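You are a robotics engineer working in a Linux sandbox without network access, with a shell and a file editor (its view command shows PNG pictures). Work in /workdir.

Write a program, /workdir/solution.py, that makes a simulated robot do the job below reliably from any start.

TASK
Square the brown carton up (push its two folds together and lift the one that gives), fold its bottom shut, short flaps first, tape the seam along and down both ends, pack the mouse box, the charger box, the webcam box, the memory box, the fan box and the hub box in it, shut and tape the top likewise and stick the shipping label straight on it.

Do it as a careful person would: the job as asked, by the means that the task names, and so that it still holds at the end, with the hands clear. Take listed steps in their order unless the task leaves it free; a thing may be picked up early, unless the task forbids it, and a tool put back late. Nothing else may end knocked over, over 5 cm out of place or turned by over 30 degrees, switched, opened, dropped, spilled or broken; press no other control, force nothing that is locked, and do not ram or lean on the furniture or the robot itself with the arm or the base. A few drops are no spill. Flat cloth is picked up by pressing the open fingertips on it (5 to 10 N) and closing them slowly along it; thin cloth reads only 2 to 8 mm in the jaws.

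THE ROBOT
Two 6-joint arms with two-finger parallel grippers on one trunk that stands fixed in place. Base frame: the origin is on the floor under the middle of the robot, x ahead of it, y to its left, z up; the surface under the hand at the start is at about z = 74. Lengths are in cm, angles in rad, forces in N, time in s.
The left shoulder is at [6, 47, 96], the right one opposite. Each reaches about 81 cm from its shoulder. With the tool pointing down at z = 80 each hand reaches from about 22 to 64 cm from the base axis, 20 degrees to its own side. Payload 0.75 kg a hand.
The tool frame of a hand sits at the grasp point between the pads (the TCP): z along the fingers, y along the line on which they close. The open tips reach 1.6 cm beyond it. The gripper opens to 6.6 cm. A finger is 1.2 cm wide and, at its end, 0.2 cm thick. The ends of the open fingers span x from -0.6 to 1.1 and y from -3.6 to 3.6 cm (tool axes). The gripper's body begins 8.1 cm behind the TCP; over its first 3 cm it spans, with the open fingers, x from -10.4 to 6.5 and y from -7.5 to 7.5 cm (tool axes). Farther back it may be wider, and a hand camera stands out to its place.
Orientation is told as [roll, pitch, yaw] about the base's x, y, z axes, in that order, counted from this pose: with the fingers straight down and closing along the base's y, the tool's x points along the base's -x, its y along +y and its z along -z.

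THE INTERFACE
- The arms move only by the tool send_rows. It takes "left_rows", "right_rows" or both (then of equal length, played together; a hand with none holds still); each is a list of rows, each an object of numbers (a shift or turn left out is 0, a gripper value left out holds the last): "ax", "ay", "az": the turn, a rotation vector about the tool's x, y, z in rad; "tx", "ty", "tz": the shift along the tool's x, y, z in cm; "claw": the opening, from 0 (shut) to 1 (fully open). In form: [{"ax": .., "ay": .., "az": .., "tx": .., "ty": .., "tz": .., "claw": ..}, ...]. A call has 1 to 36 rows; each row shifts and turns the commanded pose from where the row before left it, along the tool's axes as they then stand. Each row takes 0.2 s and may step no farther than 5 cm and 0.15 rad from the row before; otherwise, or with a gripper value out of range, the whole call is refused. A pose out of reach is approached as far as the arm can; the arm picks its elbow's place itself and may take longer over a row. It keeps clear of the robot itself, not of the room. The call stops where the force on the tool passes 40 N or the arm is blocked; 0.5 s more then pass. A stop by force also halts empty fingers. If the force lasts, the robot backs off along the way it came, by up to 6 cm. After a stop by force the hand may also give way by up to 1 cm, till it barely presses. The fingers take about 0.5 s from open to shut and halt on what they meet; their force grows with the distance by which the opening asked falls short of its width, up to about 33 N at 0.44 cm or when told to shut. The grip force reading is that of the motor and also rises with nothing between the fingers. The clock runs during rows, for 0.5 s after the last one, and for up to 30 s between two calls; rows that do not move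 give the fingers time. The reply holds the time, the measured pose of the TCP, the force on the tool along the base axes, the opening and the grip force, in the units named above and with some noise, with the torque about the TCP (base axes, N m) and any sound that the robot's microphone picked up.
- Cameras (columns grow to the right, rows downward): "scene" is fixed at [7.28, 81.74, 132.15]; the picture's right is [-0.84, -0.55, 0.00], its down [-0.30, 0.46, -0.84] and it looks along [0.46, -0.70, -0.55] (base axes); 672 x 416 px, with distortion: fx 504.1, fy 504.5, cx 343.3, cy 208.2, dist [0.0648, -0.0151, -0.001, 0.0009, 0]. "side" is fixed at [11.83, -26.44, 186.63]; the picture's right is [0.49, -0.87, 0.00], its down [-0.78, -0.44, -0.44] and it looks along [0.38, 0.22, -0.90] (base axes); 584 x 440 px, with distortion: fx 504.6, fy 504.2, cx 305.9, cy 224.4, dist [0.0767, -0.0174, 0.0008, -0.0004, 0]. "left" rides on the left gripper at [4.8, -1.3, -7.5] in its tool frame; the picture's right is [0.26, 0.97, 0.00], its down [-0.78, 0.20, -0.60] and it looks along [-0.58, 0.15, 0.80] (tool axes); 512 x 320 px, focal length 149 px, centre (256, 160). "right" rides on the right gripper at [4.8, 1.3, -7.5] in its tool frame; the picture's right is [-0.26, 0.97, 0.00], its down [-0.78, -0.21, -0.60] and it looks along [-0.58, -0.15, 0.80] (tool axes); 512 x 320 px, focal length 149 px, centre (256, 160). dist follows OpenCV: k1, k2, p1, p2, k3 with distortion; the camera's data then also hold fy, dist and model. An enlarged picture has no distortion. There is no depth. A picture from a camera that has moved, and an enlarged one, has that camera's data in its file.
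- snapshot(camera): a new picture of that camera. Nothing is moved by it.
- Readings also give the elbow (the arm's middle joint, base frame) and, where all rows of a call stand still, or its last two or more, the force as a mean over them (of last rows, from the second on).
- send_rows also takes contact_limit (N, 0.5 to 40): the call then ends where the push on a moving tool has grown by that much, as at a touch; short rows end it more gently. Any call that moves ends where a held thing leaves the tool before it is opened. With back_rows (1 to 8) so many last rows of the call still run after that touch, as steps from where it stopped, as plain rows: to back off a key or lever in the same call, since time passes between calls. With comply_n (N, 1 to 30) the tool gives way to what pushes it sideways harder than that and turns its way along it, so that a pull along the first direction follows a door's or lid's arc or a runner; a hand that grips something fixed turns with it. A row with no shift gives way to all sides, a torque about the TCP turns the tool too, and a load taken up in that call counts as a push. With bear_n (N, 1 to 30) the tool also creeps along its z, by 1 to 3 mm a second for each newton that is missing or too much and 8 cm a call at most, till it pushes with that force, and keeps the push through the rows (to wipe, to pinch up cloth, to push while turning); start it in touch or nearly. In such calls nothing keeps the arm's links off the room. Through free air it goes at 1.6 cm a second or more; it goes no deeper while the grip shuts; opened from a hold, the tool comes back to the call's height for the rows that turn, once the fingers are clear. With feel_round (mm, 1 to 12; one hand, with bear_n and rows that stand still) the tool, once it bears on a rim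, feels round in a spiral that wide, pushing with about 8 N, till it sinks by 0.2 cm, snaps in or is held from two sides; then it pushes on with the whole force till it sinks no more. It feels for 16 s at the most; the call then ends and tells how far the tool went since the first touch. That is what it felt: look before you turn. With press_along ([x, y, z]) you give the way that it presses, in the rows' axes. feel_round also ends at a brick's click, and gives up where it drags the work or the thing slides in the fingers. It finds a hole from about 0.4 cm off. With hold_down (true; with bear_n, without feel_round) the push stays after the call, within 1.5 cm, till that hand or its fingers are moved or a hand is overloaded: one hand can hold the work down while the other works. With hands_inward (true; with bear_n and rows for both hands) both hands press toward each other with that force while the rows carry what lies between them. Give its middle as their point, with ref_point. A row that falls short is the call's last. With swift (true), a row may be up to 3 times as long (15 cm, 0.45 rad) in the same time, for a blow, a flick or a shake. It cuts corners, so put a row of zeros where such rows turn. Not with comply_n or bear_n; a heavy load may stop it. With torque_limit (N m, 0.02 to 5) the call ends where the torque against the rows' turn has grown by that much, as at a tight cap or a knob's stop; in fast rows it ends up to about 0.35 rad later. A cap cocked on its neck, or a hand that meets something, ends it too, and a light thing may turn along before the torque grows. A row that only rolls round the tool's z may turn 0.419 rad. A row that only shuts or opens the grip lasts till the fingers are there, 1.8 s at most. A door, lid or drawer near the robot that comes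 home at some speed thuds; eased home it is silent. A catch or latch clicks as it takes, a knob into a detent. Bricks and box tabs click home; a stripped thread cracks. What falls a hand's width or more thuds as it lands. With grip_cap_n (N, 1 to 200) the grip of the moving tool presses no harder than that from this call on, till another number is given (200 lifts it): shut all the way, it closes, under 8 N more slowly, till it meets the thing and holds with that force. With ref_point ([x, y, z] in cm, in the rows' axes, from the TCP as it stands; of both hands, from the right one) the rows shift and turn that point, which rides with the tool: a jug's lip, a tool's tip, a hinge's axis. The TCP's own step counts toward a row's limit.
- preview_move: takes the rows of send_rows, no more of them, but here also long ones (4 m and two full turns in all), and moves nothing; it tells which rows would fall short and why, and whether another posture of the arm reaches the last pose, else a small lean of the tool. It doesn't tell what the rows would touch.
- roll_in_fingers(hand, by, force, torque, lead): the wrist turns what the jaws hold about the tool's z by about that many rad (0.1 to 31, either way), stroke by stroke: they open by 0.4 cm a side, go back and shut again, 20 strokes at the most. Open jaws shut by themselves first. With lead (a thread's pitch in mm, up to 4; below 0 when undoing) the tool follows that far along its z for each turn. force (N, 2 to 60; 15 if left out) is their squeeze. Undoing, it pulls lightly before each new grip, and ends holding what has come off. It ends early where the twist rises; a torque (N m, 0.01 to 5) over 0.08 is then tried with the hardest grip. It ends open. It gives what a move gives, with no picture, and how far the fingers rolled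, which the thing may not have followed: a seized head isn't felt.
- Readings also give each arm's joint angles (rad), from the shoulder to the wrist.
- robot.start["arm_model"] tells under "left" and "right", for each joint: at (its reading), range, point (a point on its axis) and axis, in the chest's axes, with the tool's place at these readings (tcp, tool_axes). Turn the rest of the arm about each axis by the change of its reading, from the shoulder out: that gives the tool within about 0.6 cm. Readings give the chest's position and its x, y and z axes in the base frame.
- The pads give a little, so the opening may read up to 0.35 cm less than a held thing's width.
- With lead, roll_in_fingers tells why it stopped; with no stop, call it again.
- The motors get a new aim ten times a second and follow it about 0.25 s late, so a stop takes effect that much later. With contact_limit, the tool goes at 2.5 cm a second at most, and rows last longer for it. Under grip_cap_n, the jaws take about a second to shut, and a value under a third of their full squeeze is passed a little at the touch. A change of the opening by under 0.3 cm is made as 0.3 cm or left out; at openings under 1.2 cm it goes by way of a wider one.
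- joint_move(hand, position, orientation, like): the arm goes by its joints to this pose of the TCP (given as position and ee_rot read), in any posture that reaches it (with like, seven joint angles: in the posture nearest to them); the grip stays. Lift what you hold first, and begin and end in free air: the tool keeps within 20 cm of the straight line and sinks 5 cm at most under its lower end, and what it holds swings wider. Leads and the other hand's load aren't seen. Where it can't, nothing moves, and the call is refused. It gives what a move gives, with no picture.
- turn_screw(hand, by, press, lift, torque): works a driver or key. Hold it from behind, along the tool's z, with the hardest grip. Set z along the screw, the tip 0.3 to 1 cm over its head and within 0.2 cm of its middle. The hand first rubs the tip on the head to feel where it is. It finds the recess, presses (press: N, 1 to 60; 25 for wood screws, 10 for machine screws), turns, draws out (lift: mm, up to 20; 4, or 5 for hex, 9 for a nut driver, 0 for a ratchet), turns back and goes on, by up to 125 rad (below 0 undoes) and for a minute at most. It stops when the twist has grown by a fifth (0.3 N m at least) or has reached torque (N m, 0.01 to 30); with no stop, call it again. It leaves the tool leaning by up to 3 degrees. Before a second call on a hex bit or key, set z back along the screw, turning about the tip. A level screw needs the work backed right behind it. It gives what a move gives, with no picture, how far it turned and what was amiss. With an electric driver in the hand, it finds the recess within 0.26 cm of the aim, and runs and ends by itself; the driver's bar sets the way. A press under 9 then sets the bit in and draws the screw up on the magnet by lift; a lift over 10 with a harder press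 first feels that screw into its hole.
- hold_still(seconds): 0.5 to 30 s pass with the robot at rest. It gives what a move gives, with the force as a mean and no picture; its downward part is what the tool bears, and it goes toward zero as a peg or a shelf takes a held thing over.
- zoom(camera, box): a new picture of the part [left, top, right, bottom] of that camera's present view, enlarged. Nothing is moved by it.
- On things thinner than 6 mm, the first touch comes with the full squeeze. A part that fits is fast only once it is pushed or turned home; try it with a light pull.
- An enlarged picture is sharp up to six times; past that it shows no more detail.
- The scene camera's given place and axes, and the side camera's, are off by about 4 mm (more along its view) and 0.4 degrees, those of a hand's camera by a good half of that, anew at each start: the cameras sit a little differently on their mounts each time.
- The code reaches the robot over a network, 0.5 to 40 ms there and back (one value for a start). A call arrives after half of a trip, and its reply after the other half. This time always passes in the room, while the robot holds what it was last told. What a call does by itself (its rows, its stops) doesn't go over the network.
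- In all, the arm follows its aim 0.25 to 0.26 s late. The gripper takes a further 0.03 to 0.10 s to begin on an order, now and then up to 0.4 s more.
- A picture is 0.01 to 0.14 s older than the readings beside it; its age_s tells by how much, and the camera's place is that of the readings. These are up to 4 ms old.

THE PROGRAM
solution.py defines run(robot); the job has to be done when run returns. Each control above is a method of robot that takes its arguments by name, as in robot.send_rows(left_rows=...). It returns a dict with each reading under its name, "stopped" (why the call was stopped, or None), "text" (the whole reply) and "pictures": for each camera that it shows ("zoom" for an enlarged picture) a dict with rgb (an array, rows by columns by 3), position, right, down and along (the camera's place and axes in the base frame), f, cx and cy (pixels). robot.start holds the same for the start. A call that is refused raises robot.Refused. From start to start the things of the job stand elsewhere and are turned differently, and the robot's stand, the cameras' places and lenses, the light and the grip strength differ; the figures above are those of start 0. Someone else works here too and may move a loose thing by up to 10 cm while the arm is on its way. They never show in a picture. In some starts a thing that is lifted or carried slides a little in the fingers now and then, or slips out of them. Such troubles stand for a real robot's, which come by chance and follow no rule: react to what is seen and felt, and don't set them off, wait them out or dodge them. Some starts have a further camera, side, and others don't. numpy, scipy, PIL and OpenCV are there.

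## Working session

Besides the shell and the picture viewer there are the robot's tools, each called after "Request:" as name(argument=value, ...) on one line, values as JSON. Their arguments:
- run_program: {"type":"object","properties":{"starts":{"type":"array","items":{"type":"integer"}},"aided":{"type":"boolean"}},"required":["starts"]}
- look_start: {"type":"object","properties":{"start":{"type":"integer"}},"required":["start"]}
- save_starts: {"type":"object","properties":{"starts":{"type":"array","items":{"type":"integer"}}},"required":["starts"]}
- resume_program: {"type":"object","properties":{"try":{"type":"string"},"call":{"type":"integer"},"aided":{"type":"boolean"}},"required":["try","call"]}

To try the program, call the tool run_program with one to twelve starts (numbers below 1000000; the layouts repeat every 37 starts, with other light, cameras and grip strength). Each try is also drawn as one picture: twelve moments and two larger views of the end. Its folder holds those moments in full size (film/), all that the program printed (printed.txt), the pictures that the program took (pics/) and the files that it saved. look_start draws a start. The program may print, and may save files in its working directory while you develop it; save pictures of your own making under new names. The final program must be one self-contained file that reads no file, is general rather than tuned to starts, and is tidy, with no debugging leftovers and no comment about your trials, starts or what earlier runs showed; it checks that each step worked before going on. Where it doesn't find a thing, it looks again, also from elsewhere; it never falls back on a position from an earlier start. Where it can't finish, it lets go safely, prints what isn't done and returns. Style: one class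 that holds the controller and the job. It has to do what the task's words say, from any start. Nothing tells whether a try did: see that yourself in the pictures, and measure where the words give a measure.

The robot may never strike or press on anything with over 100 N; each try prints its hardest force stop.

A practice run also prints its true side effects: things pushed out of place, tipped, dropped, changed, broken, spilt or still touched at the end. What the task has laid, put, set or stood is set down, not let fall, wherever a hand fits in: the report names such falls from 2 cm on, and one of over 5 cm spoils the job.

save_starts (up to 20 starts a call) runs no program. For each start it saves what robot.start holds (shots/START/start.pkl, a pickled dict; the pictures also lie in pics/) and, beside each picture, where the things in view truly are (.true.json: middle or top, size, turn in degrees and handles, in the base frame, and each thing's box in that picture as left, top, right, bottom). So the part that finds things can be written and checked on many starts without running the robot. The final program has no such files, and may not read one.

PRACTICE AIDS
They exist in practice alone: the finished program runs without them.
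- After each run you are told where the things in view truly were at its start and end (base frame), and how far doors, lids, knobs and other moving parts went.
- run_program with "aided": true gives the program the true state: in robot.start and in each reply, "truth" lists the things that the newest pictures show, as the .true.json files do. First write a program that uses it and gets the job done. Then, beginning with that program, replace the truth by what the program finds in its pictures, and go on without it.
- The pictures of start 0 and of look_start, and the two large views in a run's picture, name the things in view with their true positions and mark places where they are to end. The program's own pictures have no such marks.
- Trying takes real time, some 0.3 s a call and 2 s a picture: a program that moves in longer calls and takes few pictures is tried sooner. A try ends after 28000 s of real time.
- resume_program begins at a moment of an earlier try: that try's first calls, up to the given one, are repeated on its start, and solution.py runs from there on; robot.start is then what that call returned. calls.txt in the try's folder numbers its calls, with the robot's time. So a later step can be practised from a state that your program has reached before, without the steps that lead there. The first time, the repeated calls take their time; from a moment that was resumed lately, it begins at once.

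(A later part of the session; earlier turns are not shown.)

View /workdir/v/m.png

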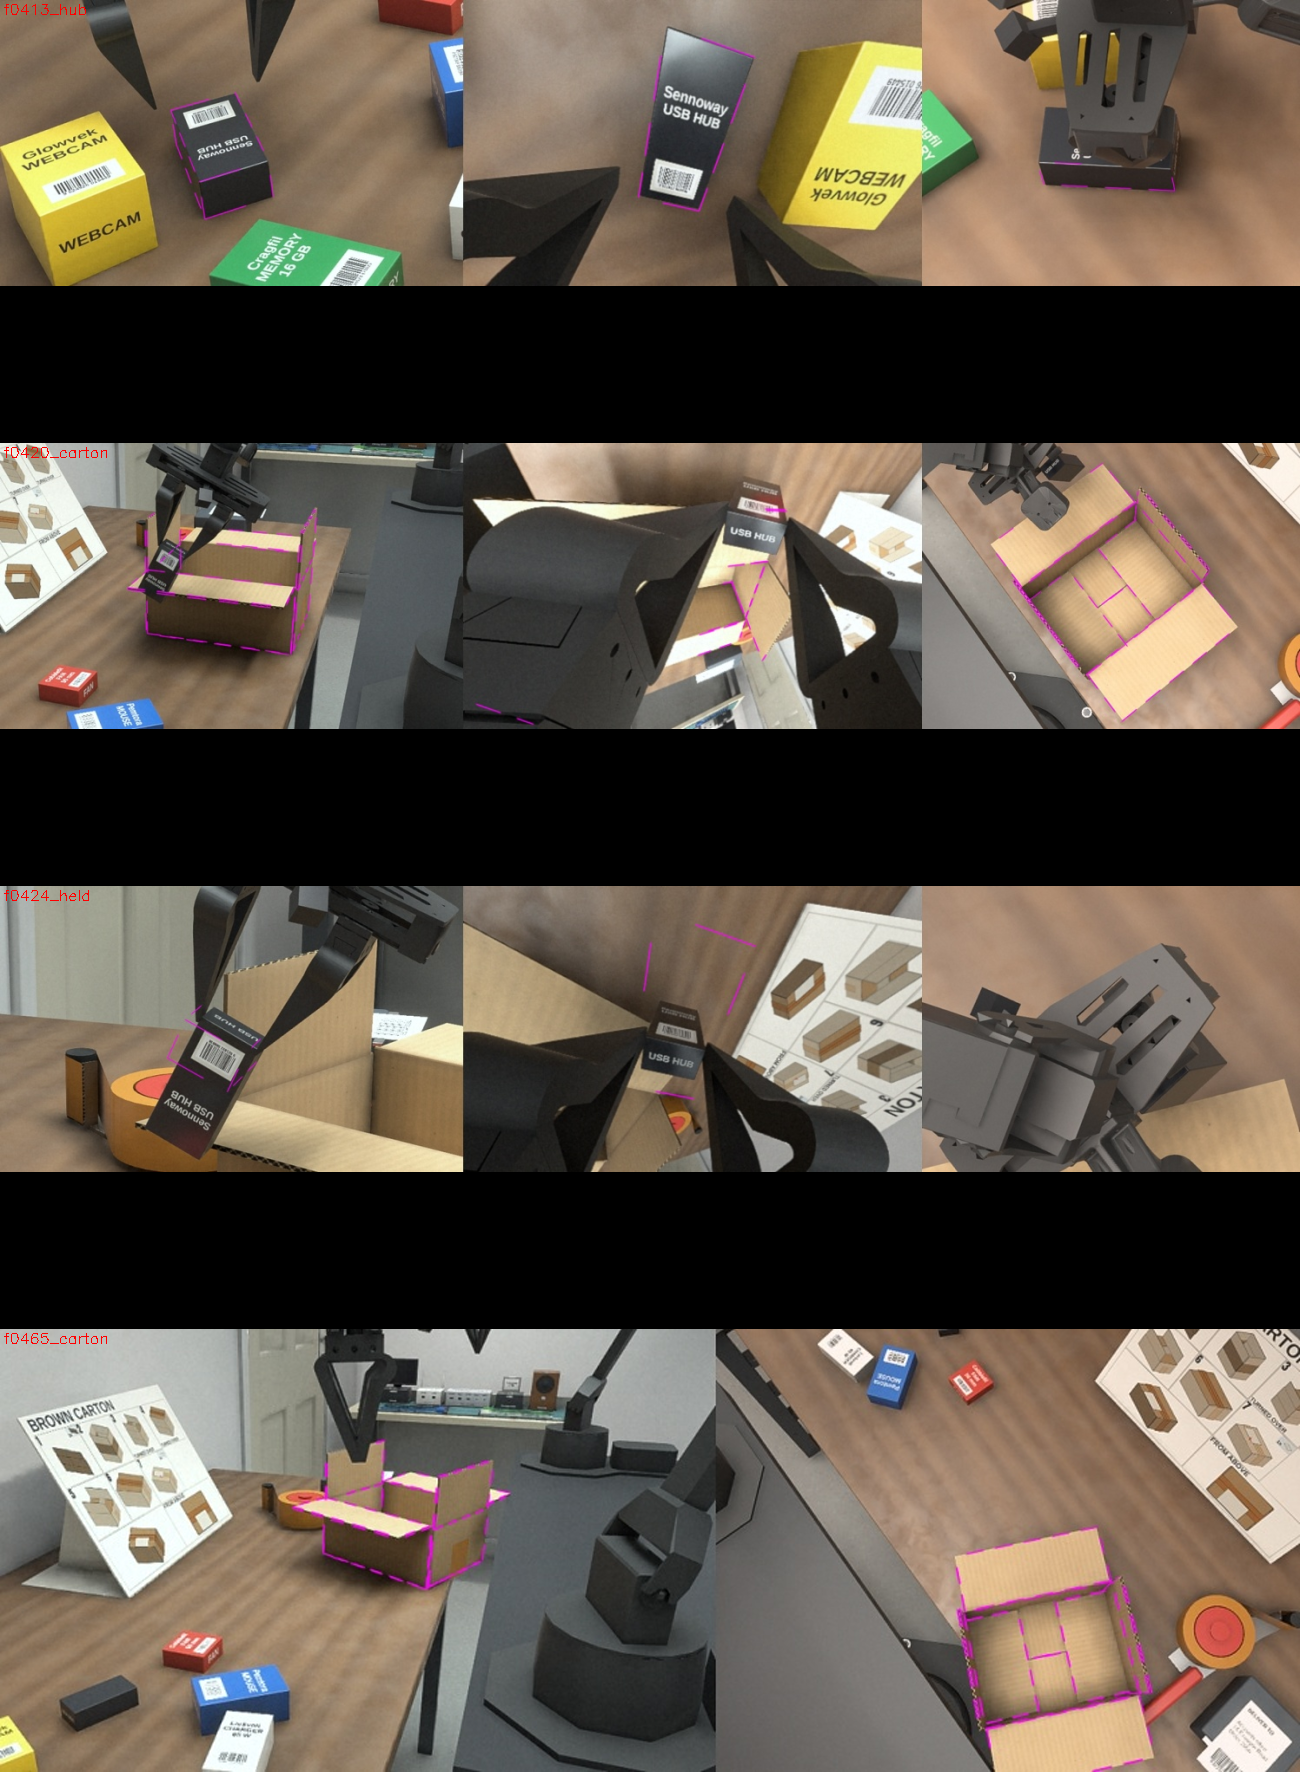

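```bash
cd /workdir && f(){ sed -E 's/ +/ /g; s/\[ /[/g; s/ \]/]/g' | cut -c1-200; }; sed -n 372,446p runs/099_start215/log.txt | f | grep -v settle; echo; ./sl 099_start214 12 v | head -22 | grep -v settle
```

```text
 . 537 t776 l [36.1 14.1 79.4] lag[0.1 0.3 -0.2] F[0. -2. 5.] w4.95 pack:1478
 . 538 t777 l [36. 14.2 79.1] lag[0. 0.4 -0.4] F[-2. 1. 2.] w5.83 grip:967 release:975 pack:1481
 . 539 t779 l [35.5 9.8 83.1] lag[-0.4 0.1 -0.2] F[-4. 8. 0.] w5.85 nudge_to_wall:1496 pack:1485
 . 540 t781 l [35.5 9.7 83.2] lag[-0.4 -0.1 -0.2] F[-4. 6. 0.] w0.00 grip:967 nudge_to_wall:1497 pack:1485
 . 543 t786 l [36. 9.7 83.1] lag[0.1 -0. -0.3] F[-1. 2. -3.] w0.00 nudge_to_wall:1499 pack:1485
 . 544 t788 l [36. 14. 92.9] lag[0. 0.1 -0.1] F[5. -8. -0.] w0.00 pack:1486
 . 548 t790 l [37. 28.5 93.] lag[0.3 -0. -0.] F[6. -5. -0.] w0.00 pack:1489
STEP 12 pack the mouse box call 548 t 790 real 530
 . 549 t792 l [59.8 45.2 84.2] lag[0.1 0. -0.] F[-10. -0. 0.] w6.60 travel:1104 approach:1115 hover:1221
 552 spot mouse mouse [59.71 45.14 75.9] yaw -179.2 q1.00 c0.85 moved 0.0 | err [0.21 -0.16 0.] -0.2 tilt 0 | hover:1222 close_in:1230 take_box:1394
 . 553 t793 l [59.7 45.2 80.3] lag[-0. 0. 0.1] F[2. -0. 2.] w6.60 close_in:1231 take_box:1394 pack:1462
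 556 spot mouse mouse [59.7 45.15 75.9] yaw -179.2 q1.00 c0.83 moved 0.0 | err [0.2 -0.15 0.] -0.2 tilt 0 | close_in:1233 take_box:1394 pack:1462
 . 557 t795 l [59.6 45.2 76.9] lag[-0.1 0. -0.3] F[0. 0. 2.] w6.60 take_box:1397 pack:1462
 . 558 t796 l [59.7 45.1 76.9] lag[-0. -0. -0.3] F[-3. -0. 3.] w5.48 grip:967 take_box:1400 pack:1462
 . 559 t798 l [59.8 45.2 83.9] lag[0.1 0. -0.3] F[1. 1. -5.] w5.48 take_box:1408 pack:1462
 . 560 t801 l [37.7 28.7 92.8] lag[0.1 0.2 -0.2] F[8. -3. -1.] w5.48 travel:1104 approach:1115 pack:1467
 563 spot carton crate [37.57 10.49 79.2] yaw -0.2 [0. 0. 0. -89. -90.] q0.95 c0.55 moved 0.9 | err [0.14 -0.06 0.] 0.8 bab=90 bat=-89 baw=91 frb=90 leb=90 let=0 lew=89 rit=0 riw=89 | pack:1468
 . 564 t804 l [37.6 9. 92.8] lag[0. 0.2 -0.2] F[-6. 7. -2.] w5.48 pack:1469
 567 gauge mouse slid [0.01 -0.03 0.03] [0.1 0.4 -0.5] w 5.48 | err [0.12 -0.17 -0.14] -0.8 tilt 1 | pack:1470
 . 568 t805 l [37.5 8.7 83.3] lag[-0. -0.1 0.1] F[2. -2. 1.] w5.48 pack:1476
 . 572 t811 l [37.8 7.2 79.2] lag[0.3 -0.3 1.7] F[-3. 5. 21.] w5.49 pack:1478
ERROR 12 572 RuntimeError('the mouse box does not go down into the carton') ['pack:1480']
RECOVER 572
 . 574 t821 l [44.8 59.9 84.] lag[0.3 -0.1 0.1] F[1. 0. 2.] w5.48 travel:1104 approach:1115 set_box_down:1420
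 . 575 t822 l [44.8 59.9 79.1] lag[0.3 -0.1 0.2] F[1. 0. 4.] w5.48 set_box_down:1421 free_hand:2065 recover:2078
 . 578 t825 l [44.4 60.3 77.] lag[-0.1 0.2 0.1] F[4. 0. 6.] w5.50 set_box_down:1423 free_hand:2065 recover:2078
 . 579 t827 l [44. 60.2 76.4] lag[-0.5 0.1 -0.5] F[-0. -0. 2.] w6.59 grip:967 release:975 set_box_down:1424
 . 580 t828 l [44. 60.2 83.3] lag[-0.5 0.2 -0.6] F[-2. -1. -4.] w6.59 set_box_down:1426 free_hand:2065 recover:2078
 583 spot mouse mouse [44.49 60.25 75.9] yaw 0.5 q1.00 c0.78 moved 0.2 | err [0.19 -0.05 0.] 0.5 tilt 0 | set_box_down:1427 free_hand:2065 recover:2078
 . 584 t829 r [27.4 -55. 107.9] lag[-0.1 -0.1 0.2] F[0. 0. -3.] w0.00 back_off:2050 free_hand:2071 recover:2078
 . 585 t830 r [27.7 -54.5 112.7] lag[0. -0.1 0.] F[-3. 1. -3.] w0.00 back_off:2055 free_hand:2071 recover:2078
 . 586 t833 r [27.8 -54. 121.7] lag[-0. -0. 0.1] F[-4. -0. -6.] w0.00 back_off:2055 free_hand:2071 recover:2078
 . 587 t838 l [29.1 53.5 106.7] lag[0.1 -0. -0.1] F[5. 1. 2.] w6.59 travel:1104 park:1119 recover:2079
 . 588 t840 r [28.4 -54.9 106.7] lag[-0. 0.1 -0.1] F[4. -2. 2.] w0.00 travel:1104 park:1119 recover:2079
 590 spot carton crate [37.58 10.3 79.2] yaw -1.8 [0. 0. -0. -89. -90.] q0.96 c0.53 moved 0.2 | err [0.12 -0.04 0.] 0.2 bat=-89 baw=91 | recover:2082 recover:2213 <genexpr>:2097
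STEP 12 pack the mouse box call 590 t 840 real 557
 . 591 t845 l [44.9 60.5 84.3] lag[0.4 0.3 0.1] F[-4. -1. 2.] w6.59 travel:1104 approach:1115 hover:1221
 594 spot mouse mouse [44.51 60.25 75.9] yaw 0.4 q1.00 c0.78 moved 0.0 | err [0.21 -0.05 0.] 0.4 tilt 0 | hover:1222 close_in:1230 take_box:1394
 . 595 t847 l [44.6 60.4 80.3] lag[0.1 0.2 0.1] F[0. 0. 3.] w6.59 close_in:1231 take_box:1394 pack:1462
 598 spot mouse mouse [44.5 60.25 75.9] yaw 0.4 q1.00 c0.69 moved 0.0 | err [0.2 -0.05 0.] 0.4 tilt 0 | close_in:1233 take_box:1394 pack:1462
 . 599 t848 l [44.7 60.4 77.2] lag[0.1 0.1 0.] F[2. 0. 3.] w6.59 take_box:1397 pack:1462
 . 600 t850 l [44.6 60.4 77.1] lag[0.1 0.1 -0.1] F[0. 0. 5.] w5.48 grip:967 take_box:1400 pack:1462
 STOPPED 601 stopped in row 3 (left hand): the held thing left the tool; the commanded pose is now the measured one
 . 601 t852 l [44.6 60.5 84.1] lag[0. 0. 0.] F[-2. -1. -1.] w0.00 take_box:1408 pack:1462
ERROR 12 601 RuntimeError('the arm stopped short (stopped in row 3 (left hand): the held thing left the tool; the commanded pose is now the measured one)') ['pack:1462', 'take_box:1408', 'move:1027', 
RECOVER 601
 . 602 t853 l [44.8 60.7 84.8] lag[0.2 0.2 0.7] F[1. 0. -3.] w1.50 grip:967 release:975 free_hand:2070
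 . 603 t854 l [45. 61.3 86.3] lag[0.1 0.3 0.7] F[-0. -0. -4.] w1.50 back_off:2050 free_hand:2071 recover:2078
 . 604 t855 l [45. 61.3 91.3] lag[0.1 0.3 0.7] F[-1. 0. -4.] w1.50 back_off:2055 free_hand:2071 recover:2078
 . 605 t858 l [44.8 61.2 100.2] lag[-0.1 0.3 0.6] F[-1. -0. -4.] w1.50 back_off:2055 free_hand:2071 recover:2078
 . 607 t863 l [29. 53.4 107.2] lag[-0.1 -0.1 0.4] F[6. 2. 3.] w1.50 travel:1104 park:1119 find_fallen:1204
 610 spot mouse mouse [44.39 60.71 75.9] yaw 1.6 q0.92 c0.78 moved 0.2 | err [0.19 -0.09 0.] -0.4 tilt 0 | find_fallen:1210 free_hand:2073 recover:2078
 610 spot mouse mouse [44.29 60.77 76.8] yaw 0.6 q0.59 c0.57 moved 0.3 | err [0.09 -0.03 0.9] -1.4 tilt 0 | find_fallen:1210 free_hand:2073 recover:2078
 610 MISS mouse mouse [40.18 68.26 79.1] yaw -1.2 q0.45 c0.28 moved 8.9 | err [-4.02 7.46 3.2] -3.2 tilt 0 | find_fallen:1210 free_hand:2073 recover:2078
 610 MISS mouse mouse [42.98 59.39 80.4] yaw 1.9 q0.52 c0.23 moved 1.9 | err [-1.22 -1.41 4.5] -0.1 tilt 0 | find_fallen:1210 free_hand:2073 recover:2078
 . 611 t866 r [28.4 -54.4 112.] lag[-0. 0. 0.4] F[-3. 0. -4.] w0.00 back_off:2055 free_hand:2071 recover:2078
 . 612 t868 r [28.3 -54. 120.9] lag[-0.4 0. 0.3] F[-4. 1. -6.] w0.00 back_off:2055 free_hand:2071 recover:2078
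 . 613 t870 r [28.2 -54.9 107.3] lag[-0.2 0.1 0.5] F[4. -0. 3.] w0.00 travel:1104 park:1119 recover:2079
 616 spot carton crate [37.57 10.31 79.2] yaw -1.9 [0. 0. -1. -89. -90.] q0.96 c0.63 moved 0.0 | err [0.11 -0.04 0.] 0.1 bat=-89 | recover:2082 recover:2213 <genexpr>:2097
STEP 12 pack the mouse box call 616 t 871 real 572
 . 617 t876 l [44.5 61.2 84.4] lag[0.1 0.5 0.2] F[-4. -0. 2.] w6.60 travel:1104 approach:1115 hover:1221
 620 spot mouse mouse [44.39 60.69 75.9] yaw 1.8 q1.00 c0.81 moved 0.0 | err [0.19 -0.11 0.] -0.2 tilt 0 | hover:1222 close_in:1230 take_box:1394
 . 621 t878 l [44.3 61.1 80.3] lag[-0.1 0.4 0.1] F[2. 1. 2.] w6.60 close_in:1231 take_box:1394 pack:1462

STEP 12 pack the mouse box call 522 t 787 real 554
 . 523 t794 l [43. 58.7 84.3] lag[-0. 0.1 0.1] F[-1. -2. 2.] w6.59 travel:1104 approach:1115 hover:1221
 526 spot mouse mouse [43.07 58.62 75.9] yaw 29.4 q0.95 c0.85 moved 0.0 | err [-0.03 -0.28 0.] -0.6 tilt 0 | hover:1222 close_in:1230 take_box:1394
 . 527 t795 l [43.1 58.8 80.4] lag[0. 0.2 0.2] F[0. 0. 2.] w6.59 close_in:1231 take_box:1394 pack:1462
 531 spot mouse mouse [43.12 58.61 75.9] yaw 29.0 q0.98 c0.83 moved 0.0 | err [0.02 -0.29 0.] -1.0 tilt 0 | close_in:1233 take_box:1394 pack:1462
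 . 532 t798 l [43.1 58.5 77.3] lag[0. -0.1 0.1] F[2. 0. 2.] w6.59 take_box:1397 pack:1462
 . 533 t799 l [43.2 58.5 77.2] lag[0.1 -0.1 0.] F[0. -0. 7.] w5.44 grip:967 take_box:1400 pack:1462
 . 534 t800 l [43.2 58.6 84.2] lag[0.1 -0.1 -0.] F[0. 0. -5.] w5.44 take_box:1408 pack:1462
 . 535 t804 l [37.6 24.7 93.] lag[0. -0. -0.] F[0. 0. -6.] w5.44 travel:1104 approach:1115 pack:1467
 538 spot carton crate [37.63 8.45 79.2] yaw -0.4 [0. 0. 0. -89. -87.] q0.91 c0.57 moved 2.7 | err [-0.13 -0.2 0.] 0.6 bab=90 bat=-90 baw=90 frb=90 leb=90 let=1 lew=90 rit=0 riw=90 | pack:1468
 . 539 t807 l [37.5 6.9 93.1] lag[-0.1 0.1 0.1] F[-6. 7. -1.] w5.44 pack:1469
 542 gauge mouse slid [-0.16 -0.1 -0.13] [-0.4 0.3 0.2] w 5.44 | err [-0.2 -0.25 0.03] -0.1 tilt 0 | pack:1470
 . 543 t809 l [37.5 7. 83.7] lag[-0. -0.1 0.1] F[1. -0. 1.] w5.44 pack:1476
 . 544 t811 l [37.8 5.3 79.8] lag[0.3 -0.3 1.8] F[-3. 4. 20.] w5.44 pack:1478
ERROR 12 544 RuntimeError('the mouse box does not go down into the carton') ['pack:1480']
RECOVER 544
 . 545 t816 l [47.8 52.8 84.5] lag[0.2 0.1 0.1] F[0. 1. 1.] w5.44 travel:1104 approach:1115 set_box_down:1420
 . 546 t817 l [47.7 52.9 79.5] lag[0.2 0.1 0.2] F[1. 0. 1.] w5.44 set_box_down:1421 free_hand:2065 recover:2078
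 . 549 t820 l [47.8 52.8 77.9] lag[0.2 0.1 0.5] F[3. 3. 8.] w5.47 set_box_down:1423 free_hand:2065 recover:2078
```

```bash
cd /workdir && echo "runs with logs:"; ls -d runs/0{8[3-9],9[0-9]}_start* | wc -l; grep -H "^ERROR.*held thing left" runs/0{8[3-9],9[0-9]}_start*/log.txt | sed -E "s/runs\///; s/\/log.txt:ERROR//; s/RuntimeError.*row ([0-9]+) \((.).*\) \[/row \1 \2 [/; s/, 'move:.*//" | cut -c1-150; echo; echo moved; grep -HE " spot .* moved ([3-9]|[1-9][0-9])\.[0-9]" runs/0{8[3-9],9[0-9]}_start*/log.txt | grep -v "locate\|recover\|find_fallen" | sed -E "s/runs\///; s/\/log.txt://; s/ +/ /g" | awk '{m=""; for(i=1;i<=NF;i++) if($i=="moved") m=$(i+1); n=split($0,a,"|"); print $1,$2,$4,$5,m,a[n]}' | cut -c1-130
```

```text
runs with logs:
89
086_start2 5 280 row 2 r ['tape_seam:1766', 'tape_end:1720', 'settle:942']
086_start30 1 107 row 1 l ['make_room:1332', 'move_box:1324', 'set_box_down:1308', 'approach:1043', 'travel:1034']
088_start17 1 96 row 1 l ['make_room:1361', 'move_box:1353', 'set_box_down:1337', 'approach:1062', 'travel:1051']
088_start22 8 450 row 3 l ['pack:1378', 'take_box:1325'
092_start24 8 645 row 3 l ['pack:1398', 'take_box:1345'
093_start18 1 78 row 3 l ['make_room:1392', 'move_box:1383', 'take_box:1356'
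093_start18 1 127 row 10 l ['make_room:1392', 'move_box:1384', 'set_box_down:1368', 'approach:1086', 'travel:1075']
093_start20 12 552 row 3 l ['pack:1409', 'take_box:1356'
096_start116 5 303 row 22 r ['tape_seam:1938', 'put_gun_back:1837', 'move_gun:1819'
096_start116 5 327 row 6 r ['tape_seam:1918', 'take_gun:1816', 'move_gun:1819'
096_start117 1 102 row 3 l ['make_room:1432', 'move_box:1423', 'take_box:1395'
096_start118 8 344 row 3 l ['pack:1449', 'take_box:1395'
098_start210 1 96 row 3 l ['make_room:1435', 'move_box:1426', 'take_box:1398'
099_start215 12 601 row 3 l ['pack:1462', 'take_box:1408'
099_start221 8 408 row 3 l ['pack:1462', 'take_box:1408'
099_start231 1 82 row 3 l ['make_room:1445', 'move_box:1436', 'take_box:1408'
099_start252 16 706 row 21 r ['tape_seam:1938', 'take_gun:1836', 'move_gun:1839'

moved
083_start0 52 carton lying 5.8  survey:1133
083_start0 52 feeder feeder 6.9  survey:1133
083_start0 52 mouse mouse 5.0  survey:1133
083_start0 52 webcam webcam 35.8  survey:1133
083_start0 52 memory memory 7.9  survey:1133
083_start0 52 fan fan 24.0  survey:1133
083_start0 52 charger charger 17.6  survey:1133
083_start0 52 hub hub 24.8  survey:1133
083_start0 176 hub hub 46.0  set_box_down:1254 move_box:1263 make_room:1271
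083_start2 52 carton lying 5.5  survey:1133
083_start2 52 gun gun 11.7  survey:1133
083_start2 52 feeder feeder 7.5  survey:1133
083_start2 52 mouse mouse 16.0  survey:1133
083_start2 52 webcam webcam 7.9  survey:1133
083_start2 52 memory memory 26.5  survey:1133
083_start2 52 fan fan 22.0  survey:1133
083_start2 52 charger charger 20.3  survey:1133
083_start2 52 hub hub 13.6  survey:1133
083_start3 52 carton lying 3.3  survey:1133
083_start3 52 gun gun 14.3  survey:1133
083_start3 52 feeder feeder 9.5  survey:1133
083_start3 52 mouse mouse 8.1  survey:1133
083_start3 52 webcam webcam 14.7  survey:1133
083_start3 52 memory memory 16.3  survey:1133
083_start3 52 fan fan 7.7  survey:1133
083_start3 122 carton lying 3.3  survey:1133
083_start3 122 gun gun 14.3  survey:1133
083_start3 122 feeder feeder 9.5  survey:1133
083_start3 122 mouse mouse 8.2  survey:1133
083_start3 122 webcam webcam 14.6  survey:1133
083_start3 122 memory memory 16.2  survey:1133
083_start3 122 fan fan 7.7  survey:1133
083_start5 52 carton lying 11.5  survey:1133
083_start5 52 gun gun 9.5  survey:1133
083_start5 52 feeder feeder 10.2  survey:1133
083_start5 52 mouse mouse 16.6  survey:1133
083_start5 52 webcam webcam 16.0  survey:1133
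083_start5 52 memory memory 13.8  survey:1133
083_start5 52 fan fan 8.3  survey:1133
083_start5 52 charger charger 18.9  survey:1133
083_start5 52 hub hub 20.8  survey:1133
083_start8 52 gun gun 4.8  survey:1133
083_start8 52 feeder feeder 3.8  survey:1133
083_start8 52 mouse mouse 17.7  survey:1133
083_start8 52 webcam webcam 6.2  survey:1133
083_start8 52 memory memory 19.7  survey:1133
083_start8 52 fan fan 19.5  survey:1133
083_start8 52 charger charger 27.0  survey:1133
083_start8 52 hub hub 25.5  survey:1133
085_start0 52 carton lying 5.7  survey:1160
085_start0 52 feeder feeder 6.9  survey:1160
085_start0 52 mouse mouse 5.4  survey:1160
085_start0 52 webcam webcam 30.3  survey:1160
085_start0 52 memory memory 10.9  survey:1160
085_start0 52 fan fan 29.3  survey:1160
085_start0 52 charger charger 20.5  survey:1160
085_start0 52 hub hub 27.6  survey:1160
085_start2 52 carton lying 5.5  survey:1160
085_start2 52 gun gun 11.6  survey:1160
085_start2 52 feeder feeder 7.5  survey:1160
085_start2 52 mouse mouse 18.2  survey:1160
085_start2 52 webcam webcam 9.2  survey:1160
085_start2 52 memory memory 25.7  survey:1160
085_start2 52 fan fan 22.5  survey:1160
085_start2 52 charger charger 22.1  survey:1160
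085_start2 52 hub hub 11.4  survey:1160
085_start3 52 carton lying 3.3  survey:1160
085_start3 52 gun gun 14.2  survey:1160
085_start3 52 feeder feeder 9.4  survey:1160
085_start3 52 mouse mouse 11.5  survey:1160
085_start3 52 webcam webcam 16.6  survey:1160
085_start3 52 memory memory 20.2  survey:1160
085_start3 52 fan fan 5.7  survey:1160
085_start3 52 charger charger 28.8  survey:1160
085_start3 124 carton lying 3.4  survey:1160
085_start3 124 gun gun 14.3  survey:1160
085_start3 124 feeder feeder 9.5  survey:1160
085_start3 124 mouse mouse 11.2  survey:1160
085_start3 124 webcam webcam 16.1  survey:1160
085_start3 124 memory memory 19.6  survey:1160
085_start3 124 fan fan 5.6  survey:1160
085_start3 124 charger charger 28.2  survey:1160
085_start30 52 carton lying 10.7  survey:1160
085_start30 52 gun gun 14.9  survey:1160
085_start30 52 feeder feeder 15.6  survey:1160
085_start30 52 mouse mouse 22.8  survey:1160
085_start30 52 webcam webcam 15.9  survey:1160
085_start30 52 memory memory 37.7  survey:1160
085_start30 52 fan fan 14.0  survey:1160
085_start30 52 charger charger 40.9  survey:1160
085_start30 52 hub hub 28.0  survey:1160
085_start5 52 carton lying 11.5  survey:1160
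085_start5 52 gun gun 9.5  survey:1160
085_start5 52 feeder feeder 10.1  survey:1160
085_start5 52 mouse mouse 18.8  survey:1160
085_start5 52 webcam webcam 9.5  survey:1160
085_start5 52 memory memory 21.3  survey:1160
085_start5 52 charger charger 25.8  survey:1160
085_start5 52 hub hub 23.6  survey:1160
085_start9 52 carton lying 7.5  survey:1160
085_start9 52 gun gun 17.7  survey:1160
085_start9 52 feeder feeder 14.4  survey:1160
085_start9 52 mouse mouse 19.5  survey:1160
085_start9 52 webcam webcam 16.0  survey:1160
085_start9 52 memory memory 20.5  survey:1160
085_start9 52 fan fan 15.3  survey:1160
085_start9 52 charger charger 35.6  survey:1160
085_start9 52 hub hub 35.1  survey:1160
086_start0 52 carton lying 5.8  survey:1185
086_start0 52 feeder feeder 7.0  survey:1185
086_start0 52 mouse mouse 5.3  survey:1185
086_start0 52 webcam webcam 30.4  survey:1185
086_start0 52 memory memory 10.9  survey:1185
086_start0 52 fan fan 29.3  survey:1185
086_start0 52 charger charger 20.5  survey:1185
086_start0 52 hub hub 27.5  survey:1185
086_start19 52 carton lying 13.0  survey:1185
086_start19 52 gun gun 11.6  survey:1185
086_start19 52 feeder feeder 11.9  survey:1185
086_start19 52 mouse mouse 11.2  survey:1185
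086_start19 52 webcam webcam 23.6  survey:1185
086_start19 52 memory memory 32.0  survey:1185
086_start19 52 fan fan 14.9  survey:1185
086_start19 52 charger charger 27.2  survey:1185
086_start19 52 hub hub 22.1  survey:1185
086_start19 444 fan fan 8.2  close_in:1137 take_box:1282 pack:1342
086_start2 52 carton lying 5.5  survey:1185
086_start2 52 gun gun 11.6  survey:1185
086_start2 52 feeder feeder 7.5  survey:1185
086_start2 52 mouse mouse 18.2  survey:1185
086_start2 52 webcam webcam 9.2  survey:1185
086_start2 52 memory memory 25.8  survey:1185
086_start2 52 fan fan 22.5  survey:1185
086_start2 52 charger charger 22.1  survey:1185
086_start2 52 hub hub 11.4  survey:1185
086_start3 52 carton lying 3.3  survey:1185
086_start3 52 gun gun 14.3  survey:1185
086_start3 52 feeder feeder 9.4  survey:1185
086_start3 52 mouse mouse 11.5  survey:1185
086_start3 52 webcam webcam 16.7  survey:1185
086_start3 52 memory memory 20.2  survey:1185
086_start3 52 fan fan 5.8  survey:1185
086_start3 52 charger charger 28.8  survey:1185
086_start3 52 hub hub 23.6  survey:1185
086_start30 52 carton lying 10.7  survey:1185
086_start30 52 gun gun 14.8  survey:1185
086_start30 52 feeder feeder 15.5  survey:1185
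086_start30 52 mouse mouse 22.8  survey:1185
086_start30 52 webcam webcam 15.8  survey:1185
086_start30 52 memory memory 37.7  survey:1185
086_start30 52 fan fan 14.0  survey:1185
086_start30 52 charger charger 40.9  survey:1185
086_start30 52 hub hub 28.0  survey:1185
086_start5 52 carton lying 11.5  survey:1185
086_start5 52 gun gun 9.5  survey:1185
086_start5 52 feeder feeder 10.2  survey:1185
086_start5 52 mouse mouse 18.9  survey:1185
086_start5 52 webcam webcam 9.5  survey:1185
086_start5 52 memory memory 21.3  survey:1185
086_start5 52 charger charger 25.8  survey:1185
086_start5 52 hub hub 23.5  survey:1185
086_start6 52 carton lying 5.8  survey:1185
086_start6 52 gun gun 9.3  survey:1185
086_start6 52 feeder feeder 8.3  survey:1185
086_start6 52 mouse mouse 27.4  survey:1185
086_start6 52 webcam webcam 6.5  survey:1185
086_start6 52 memory memory 22.5  survey:1185
086_start6 52 fan fan 30.1  survey:1185
086_start6 52 charger charger 21.0  survey:1185
086_start6 52 hub hub 19.6  survey:1185
086_start9 52 carton lying 7.6  survey:1185
086_start9 52 gun gun 17.8  survey:1185
086_start9 52 feeder feeder 14.5  survey:1185
086_start9 52 mouse mouse 19.5  survey:1185
086_start9 52 webcam webcam 16.0  survey:1185
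086_start9 52 memory memory 20.6  survey:1185
086_start9 52 fan fan 15.3  survey:1185
086_start9 52 charger charger 35.7  survey:1185
086_start9 52 hub hub 35.2  survey:1185
088_start10 60 gun gun 17.2  survey:1214
088_start10 60 feeder feeder 12.9  survey:1214
088_start10 60 mouse mouse 30.1  survey:1214
088_start10 60 webcam webcam 25.1  survey:1214
088_start10 60 memory memory 26.1  survey:1214
088_start10 60 fan fan 10.0  survey:1214
088_start10 60 charger charger 13.6  survey:1214
088_start10 60 hub hub 21.5  survey:1214
088_start12 60 carton lying 7.1  survey:1214
088_start12 60 gun gun 11.3  survey:1214
088_start12 60 feeder feeder 10.1  survey:1214
088_start12 60 mouse mouse 13.5  survey:1214
088_start12 60 webcam webcam 10.2  survey:1214
088_start12 60 memory memory 22.0  survey:1214
088_start12 60 fan fan 19.2  survey:1214
088_start12 60 charger charger 22.1  survey:1214
088_start12 60 hub hub 33.2  survey:1214
088_start14 60 carton lying 7.7  survey:1214
088_start14 60 feeder feeder 8.1  survey:1214
088_start14 60 mouse mouse 34.1  survey:1214
088_start14 60 webcam webcam 10.6  survey:1214
088_start14 60 memory memory 20.8  survey:1214
088_start14 60 fan fan 9.6  survey:1214
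088_start14 60 charger charger 20.9  survey:1214
088_start14 60 hub hub 19.6  survey:1214
088_start17 60 carton lying 7.1  survey:1214
088_start17 60 feeder feeder 6.9  survey:1214
088_start17 60 mouse mouse 11.8  survey:1214
088_start17 60 webcam webcam 13.2  survey:1214
088_start17 60 memory memory 7.8  survey:1214
088_start17 60 fan fan 23.9  survey:1214
088_start17 60 charger charger 18.5  survey:1214
088_start17 60 hub hub 26.3  survey:1214
088_start18 60 carton lying 3.9  survey:1214
088_start18 128 carton lying 3.8  survey:1214
088_start18 196 carton lying 3.9  survey:1214
088_start18 264 carton lying 3.9  survey:1214
088_start20 60 carton lying 11.8  survey:1214
088_start20 60 gun gun 11.8  survey:1214
088_start20 60 feeder feeder 6.8  survey:1214
088_start20 60 mouse mouse 27.0  survey:1214
088_start20 60 webcam webcam 18.6  survey:1214
088_start20 60 memory memory 28.5  survey:1214
088_start20 60 fan fan 15.0  survey:1214
088_start20 60 charger charger 36.4  survey:1214
088_start20 60 hub hub 14.5  survey:1214
088_start21 60 carton lying 3.2  survey:1214
088_start21 60 gun gun 11.8  survey:1214
088_start21 60 feeder feeder 12.8  survey:1214
088_start21 60 mouse mouse 15.9  survey:1214
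088_start21 60 webcam webcam 17.1  survey:1214
088_start21 60 memory memory 25.3  survey:1214
088_start21 60 fan fan 24.3  survey:1214
088_start21 60 charger charger 25.9  survey:1214
088_start21 60 hub hub 5.3  survey:1214
088_start21 127 mouse mouse 5.4  hover:1155 close_in:1163 take_box:1311
088_start22 60 carton lying 10.6  survey:1214
088_start22 60 gun gun 5.5  survey:1214
088_start22 60 feeder feeder 6.8  survey:1214
088_start22 60 mouse mouse 25.6  survey:1214
088_start22 60 webcam webcam 13.4  survey:1214
088_start22 60 memory memory 18.5  survey:1214
088_start22 60 fan fan 3.8  survey:1214
088_start22 60 charger charger 20.7  survey:1214
088_start22 60 hub hub 14.1  survey:1214
092_start27 93 hub hub 9.9  close_in:1183 take_box:1331 move_box:1372
093_start18 67 hub hub 8.0  hover:1186 close_in:1194 take_box:1342
093_start25 507 webcam webcam 9.7  close_in:1197 take_box:1342 pack:1409
096_start112 300 carton tube 5.9  close_long_flaps:1685 tape_seam:1917
096_start114 293 carton tube 3.1  close_long_flaps:1685 tape_seam:1917
096_start116 63 fan fan 5.4  close_in:1230 take_box:1381 move_box:1423
096_start116 66 fan fan 4.3  hover:1219 close_in:1227 take_box:1381
096_start117 118 hub hub 3.3  hover:1219 close_in:1227 take_box:1381
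096_start118 68 webcam webcam 7.1  close_in:1230 take_box:1381 move_box:1423
098_start203 658 carton crate 3.1  check_seam:1689 close_long_flaps:1685 tape_seam:1927
098_start207 67 fan fan 5.1  hover:1222 close_in:1230 take_box:1384
098_start208 150 fan fan 9.6  close_in:1233 take_box:1384 move_box:1426
098_start212 541 charger charger 7.9  close_in:1233 take_box:1384 pack:1452
098_start214 534 mouse mouse 6.8  hover:1222 close_in:1230 take_box:1384
098_start214 644 carton crate 3.2  check_seam:1689 close_long_flaps:1685 tape_seam:1927
099_start203 74 hub hub 7.4  close_in:1233 take_box:1394 move_box:1436
099_start215 87 webcam webcam 6.5  hover:1222 close_in:1230 take_box:1394
099_start221 113 fan fan 9.7  close_in:1233 take_box:1394 move_box:1436
099_start231 71 mouse mouse 8.5  close_in:1233 take_box:1394 move_box:1436
```

```bash
cd /workdir && f(){ sed -E 's/ +/ /g; s/\[ /[/g; s/ \]/]/g' | cut -c1-200; }; sed -n 447,626p runs/099_start215/log.txt | f | grep -v "settle\|travel\|back_off" | awk '/^ \./ && !/pack:1478|close_long_flaps:168[789]|bend_flaps/ {next} {print}' | head -70; python3 - <<'EOF'
import cv2,numpy as np
ims=[]
for f in ('215/f0563_carton','215/f0590_carton','214/f0538_carton'):
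    im=cv2.imread('/workdir/runs/099_start%s.jpg'%f); ims.append(im[:,-440:])
cv2.imwrite('/workdir/v/m.png',cv2.resize(np.hstack(ims),None,fx=1.2,fy=1.2))
EOF
```

```text
 626 spot mouse mouse [44.4 60.7 75.9] yaw 1.9 q1.00 c0.70 moved 0.0 | err [0.2 -0.1 0.] -0.1 tilt 0 | close_in:1233 take_box:1394 pack:1462
 634 spot carton crate [37.57 10.32 79.2] yaw -1.9 [0. 0. -1. -89. -90.] q0.95 c0.52 moved 0.0 | err [0.1 -0.03 0.] 0.1 bab=90 bat=-89 baw=91 frb=90 leb=90 let=0 lew=89 rib=90 rit=0 riw=89 | pack:1468
 638 gauge mouse slid [0.02 -0.05 0.11] [0.2 -0.3 0.1] w 5.48 | err [0.16 -0.12 -0.05] -0.2 tilt 1 | pack:1470
 . 641 t900 l [37.3 6.9 77.4] lag[-0.1 -0.1 -0.1] F[1. -3. 1.] w5.48 pack:1478
STEP 13 pack the charger box call 647 t 906 real 591
 651 spot charger charger [32.49 59.55 75.7] yaw -58.5 q0.99 c0.58 moved 0.1 | err [0.19 -0.05 0.] 0.5 tilt 0 | hover:1222 close_in:1230 take_box:1394
 656 spot charger charger [32.51 59.51 75.7] yaw -58.4 q1.00 c0.56 moved 0.0 | err [0.21 -0.09 0.] 0.6 tilt 0 | close_in:1233 take_box:1394 pack:1462
 663 spot carton crate [37.57 10.32 79.2] yaw -1.9 [0. 0. -1. -89. -90.] q0.93 c0.55 moved 0.0 | err [0.11 -0.02 0.] 0.1 bab=90 bat=-89 baw=91 frb=90 leb=90 let=0 lew=89 rit=0 riw=89 | pack:1468
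 667 gauge charger slid [0.17 0. 0.2] [0.1 0.9 -0.] w 4.76 | err [0.2 0. -0.06] -0.2 tilt 0 | pack:1470
 . 672 t935 l [37.3 7.7 80.7] lag[-0.2 -0.1 -0.3] F[-0. -1. 2.] w4.76 pack:1478
STEP 14 fold the short top flaps call 678 t 940 real 609
 684 spot carton crate [37.54 10.31 79.2] yaw -1.9 [0. 0. -1. -89. -90.] q0.89 c0.58 moved 0.0 | err [0.07 -0.04 0.] 0.1 bat=-89 baw=91 frt=-90 leb=90 let=0 lew=89 rib=90 rit=0 riw=89 | hover:1222 ben
 . 685 t954 l [50.3 10.1 90.7] lag[-0.1 -0. 0.2] F[3. -1. 4.] w0.00 r [24.5 10.7 90.6] lag[-0.2 0.2 0.1] F[1. 1. 3.] w0.00 bend_flaps:1740 fold_top_short_flaps:1755
 . 687 t959 l [45.1 10.1 81.2] lag[-0.2 -0.2 0.3] F[-8. 5. 4.] w0.00 r [30.3 10.3 80.7] lag[0.5 -0.1 -0.1] F[2. 1. 4.] w0.00 bend_flaps:1742 fold_top_short_flaps:1755
 . 689 t980 l [44.9 10.5 97.4] lag[-0. 0.3 -0.2] F[-0. 0. -4.] w0.00 r [30.1 10.4 97.1] lag[-0.1 0.1 -0.5] F[1. 0. -4.] w0.00 bend_flaps:1744 fold_top_short_flaps:1755
 693 spot carton crate [37.52 10.31 79.2] yaw -2.0 [0. 88. 89. -89. -90.] q0.90 c0.66 moved 0.0 | err [0.04 -0.04 0.] 0.0 bat=-89 baw=91 frb=90 frt=-91 leb=90 let=88 lew=89 rib=90 rit=90 riw=89 | fold
STEP 15 push the carton to the tape gun call 693 t 980 real 632
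 699 spot carton crate [37.52 10.35 79.2] yaw -1.9 [0. 88. 89. -89. -90.] q0.95 c0.57 moved 0.0 | err [0.05 0.01 0.] 0.1 bab=90 bat=-89 baw=91 frt=-91 leb=90 let=88 lew=89 rit=90 riw=89 | hover:1222 s
 706 spot carton crate [37.3 -4.37 79.2] yaw 0.7 [0. 88. 89. -89. -90.] q0.92 c0.61 moved 0.5 | err [0.1 -0.01 0.] -0.3 bab=90 bat=-89 baw=91 leb=90 let=88 lew=89 rib=90 rit=90 riw=89 | shove_to_tape_
STEP 16 shut and tape the top call 706 t 1009 real 646
 712 spot carton crate [37.32 -4.33 79.2] yaw 0.8 [0. 88. 89. -89. -90.] q0.92 c0.66 moved 0.0 | err [0.14 0.02 0.] -0.2 bab=90 bat=-89 baw=91 frt=-91 let=88 rib=90 rit=90 riw=89 | hover:1222 close_lo
 . 718 t1034 l [35.5 -1.3 85.3] lag[0.2 -0.1 0.6] F[-4. 6. 6.] w0.00 r [35.4 -8.4 85.5] lag[-0. 0.6 1.8] F[-6. -3. 19.] w0.00 close_long_flaps:1687 tape_seam:1937
 . 719 t1036 l [35.4 -4.1 85.9] lag[0.1 0.2 0.1] F[-4. 7. 4.] w0.00 close_long_flaps:1688 tape_seam:1937
 . 720 t1038 l [34.8 -5.7 86.1] lag[-0.6 -1.3 2.9] F[-4. -4. 15.] w0.00 r [34.7 -10.2 86.1] lag[-0.7 0.3 -1.4] F[6. 15. -17.] w0.00 close_long_flaps:1689 tape_seam:1937
 724 spot carton crate [36.29 -6.8 79.2] yaw 0.5 [-0. 90. 90. 90. 90.] q0.87 c0.53 moved 2.7 | err [0.13 0.05 0.] 0.5 bab=90 bat=90 baw=91 frb=90 frt=23 let=91 rit=91 riw=89 | check_seam:1698 close_lo
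ERROR 16 725 RuntimeError('the long flaps do not shut') ['tape_seam:1937', 'close_long_flaps:1694', 'check_seam:1705']
RECOVER 725
 734 spot carton crate [35.95 -5. 79.2] yaw -5.9 [-0. 88. 86. 27. 107.] q0.92 c0.56 moved 1.8 | err [0.08 -0.01 0.] 0.1 bab=90 bat=27 baw=91 frb=90 frt=23 let=88 lew=89 riw=89 | recover:2082 recover:2
STEP 16 shut and tape the top call 734 t 1056 real 680
 740 spot carton crate [35.93 -5. 79.2] yaw -5.8 [-0. 88. 86. 27. 107.] q0.87 c0.59 moved 0.0 | err [0.07 -0.02 0.] 0.2 bab=90 bat=27 baw=91 frt=23 let=88 rit=90 riw=89 | hover:1222 close_long_flaps:1
 . 742 t1075 l [34.3 -1.8 85.3] lag[0.1 -0.2 0.6] F[-4. 5. 6.] w0.00 r [33.7 -8.8 85.5] lag[0.2 0.6 1.8] F[-5. -5. 18.] w0.00 close_long_flaps:1687 tape_seam:1937
 . 743 t1076 l [34. -4.7 86.2] lag[0.1 0.1 0.4] F[-4. 7. 4.] w0.00 close_long_flaps:1688 tape_seam:1937
 . 744 t1079 l [33.8 -5.7 85.1] lag[-0.1 -0.9 1.9] F[-4. 1. 13.] w0.00 r [33.2 -11. 87.5] lag[-0.1 -0. -0.] F[3. 2. -1.] w0.00 close_long_flaps:1689 tape_seam:1937
 748 spot carton crate [35.17 -7.07 79.2] yaw -5.2 [-1. 90. 90. 90. 90.] q0.83 c0.63 moved 2.2 | err [0.14 -0.1 0.] -0.2 bab=90 bat=90 baw=91 frb=90 frt=27 let=90 rit=91 riw=89 | check_seam:1698 close
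ERROR 16 749 RuntimeError('the long flaps do not shut') ['tape_seam:1937', 'close_long_flaps:1694', 'check_seam:1705']
RECOVER 749
 758 spot carton crate [34.95 -5.18 79.2] yaw -11.7 [-1. 87. 87. 32. 82.] q0.84 c0.54 moved 1.9 | err [0.2 -0.09 0.] 0.3 bab=90 bat=30 baw=91 frb=90 frt=27 let=88 rit=90 riw=89 | recover:2082 recover:
STEP 16 shut and tape the top call 758 t 1096 real 710
 764 spot carton crate [34.93 -5.16 79.2] yaw -11.8 [-1. 87. 87. 32. 82.] q0.83 c0.60 moved 0.0 | err [0.17 -0.06 0.] 0.2 bab=90 bat=30 baw=91 frt=27 let=88 rit=90 riw=89 | hover:1222 close_long_flaps
 . 769 t1118 l [33.8 -1.8 85.4] lag[0.2 -0.2 0.6] F[-4. 6. 7.] w0.00 r [32.3 -8.7 85.4] lag[0.2 0.6 1.7] F[-1. 0. 16.] w0.00 close_long_flaps:1687 tape_seam:1937
 . 770 t1120 l [33.1 -4.7 85.9] lag[0.1 0.1 0.1] F[-3. 7. 4.] w0.00 close_long_flaps:1688 tape_seam:1937
 . 771 t1123 l [33.2 -5.4 85.3] lag[0.3 -0.7 2.1] F[-5. 9. 17.] w0.00 r [31.8 -10.7 87.2] lag[0.1 0.1 -0.3] F[3. 2. -3.] w0.00 close_long_flaps:1689 tape_seam:1937
 775 spot carton crate [34.95 -5.23 79.2] yaw -11.7 [-1. 90. 90. 90. 90.] q0.88 c0.64 moved 0.1 | err [0.09 -0.13 0.] 0.3 bat=88 baw=91 frb=90 frt=90 let=90 rit=90 riw=89 | check_seam:1698 close_long_
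 780 spot gun gun [43.58 -22.38 76.9] yaw -0.1 q0.92 c0.41 moved 2.3 | err [0.18 -0.08 0.] -0.1 tilt 0 | hover:1222 close_in:1230 grip_gun:1806
 784 spot gun gun [43.56 -22.37 76.9] yaw -0.7 q0.94 c0.39 moved 0.0 | err [0.16 -0.07 0.] -0.7 tilt 0 | hover:1222 close_in:1230 grip_gun:1806
 788 spot gun gun [43.59 -22.35 76.9] yaw -0.4 q0.88 c0.40 moved 0.0 | err [0.19 -0.05 0.] -0.4 tilt 0 | close_in:1233 grip_gun:1806 take_gun:1835
 799 gauge gun slid [0.57 -0.46 -0.84] [-2. 14.9 -1.] w 2.18 | err [0.43 -0.77 -0.31] 10.0 tilt 102 | gauge_gun:1851 tape_seam:1940
 801 spot carton crate [34.99 -5.27 79.2] yaw -11.8 [-1. 90. 90. 90. 90.] q0.92 c0.58 moved 0.1 | err [0.13 -0.07 0.] 0.2 bab=90 bat=88 baw=91 frb=90 frt=90 let=90 rit=90 riw=89 | tape_seam:1941
 808 heard: rip
 814 gauge gun slid [0.53 -0.15 -0.43] [-0. -0.8 1.3] w 2.88 | err [0.36 -0.53 -0.08] -2.5 tilt 90 | gauge_gun:1851 tape_end:1897 tape_seam:1942
 816 heard: rip, rip
 820 gauge gun slid [0.5 -0.04 -0.42] [0.5 3.4 0.6] w 2.18 | err [0.22 -0.28 -0.1] 4.0 tilt 92 | gauge_gun:1851 tape_end:1905 tape_seam:1942
 822 heard: rip
 823 heard: rip, rip
 825 heard: rip, rip, rip
ERROR 16 826 RuntimeError('a pose is out of reach') ['tape_seam:1953', 'roll:1868', 'move:1026']
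RECOVER 826
 831 heard: snap
 835 gauge gun slid [0.31 -0.12 -0.46] [-2.1 7.8 -0.8] w 2.18 | err [-0. -0.32 0.76] 20.6 tilt 94 | gauge_gun:1851 put_gun_back:1856 free_hand:2063
 842 spot gun gun [44.32 -19.69 76.9] yaw -1.5 q0.95 c0.38 moved 1.5 | err [0.22 0.01 0.] -0.5 tilt 0 | let_go_of_gun:1821 put_gun_back:1858 free_hand:2063
 846 spot carton crate [35.14 -4.29 79.2] yaw -6.4 [-1. 90. 90. 90. 90.] q0.78 c0.58 moved 1.0 | err [0.13 -0.1 0.] -0.4 bat=90 baw=91 frb=90 frt=90 let=90 lew=89 | recover:2082 recover:2213 <genexpr>
STEP 16 shut and tape the top call 846 t 1221 real 801
 852 spot carton crate [35.1 -4.27 79.2] yaw -6.4 [-1. 90. 90. 90. 90.] q0.75 c0.67 moved 0.1 | err [0.09 -0.08 0.] -0.4 bab=90 bat=90 baw=91 frb=90 frt=90 let=90 rit=90 riw=89 | hover:1222 close_long
 . 855 t1236 l [33.6 -1. 85.3] lag[0.1 -0.1 0.6] F[-4. 6. 7.] w0.00 r [32.8 -8. 85.4] lag[0.2 0.6 1.8] F[-4. -1. 18.] w0.00 close_long_flaps:1687 tape_seam:1937
 . 856 t1238 l [33.2 -4. 85.7] lag[0.1 0. -0.1] F[-4. 6. 2.] w0.00 close_long_flaps:1688 tape_seam:1937
 . 857 t1240 l [32.7 -5.2 85.2] lag[-0.4 -1.1 2.] F[-6. -3. 12.] w0.00 r [31.6 -10.3 85.6] lag[-0.9 -0.1 -1.9] F[6. 13. -19.] w0.00 close_long_flaps:1689 tape_seam:1937
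 STOPPED 858 stopped in row 4 (right hand): the force on the tool passed its limit at 40 N (the readings are from after the stop); the commanded pose is now the measured one
ERROR 16 858 RuntimeError('the arm stopped short (stopped in row 4 (right hand): the force on the tool passed its limit at 40 N (the readings are from after the stop); the commanded pose is now the me
RECOVER 858
```

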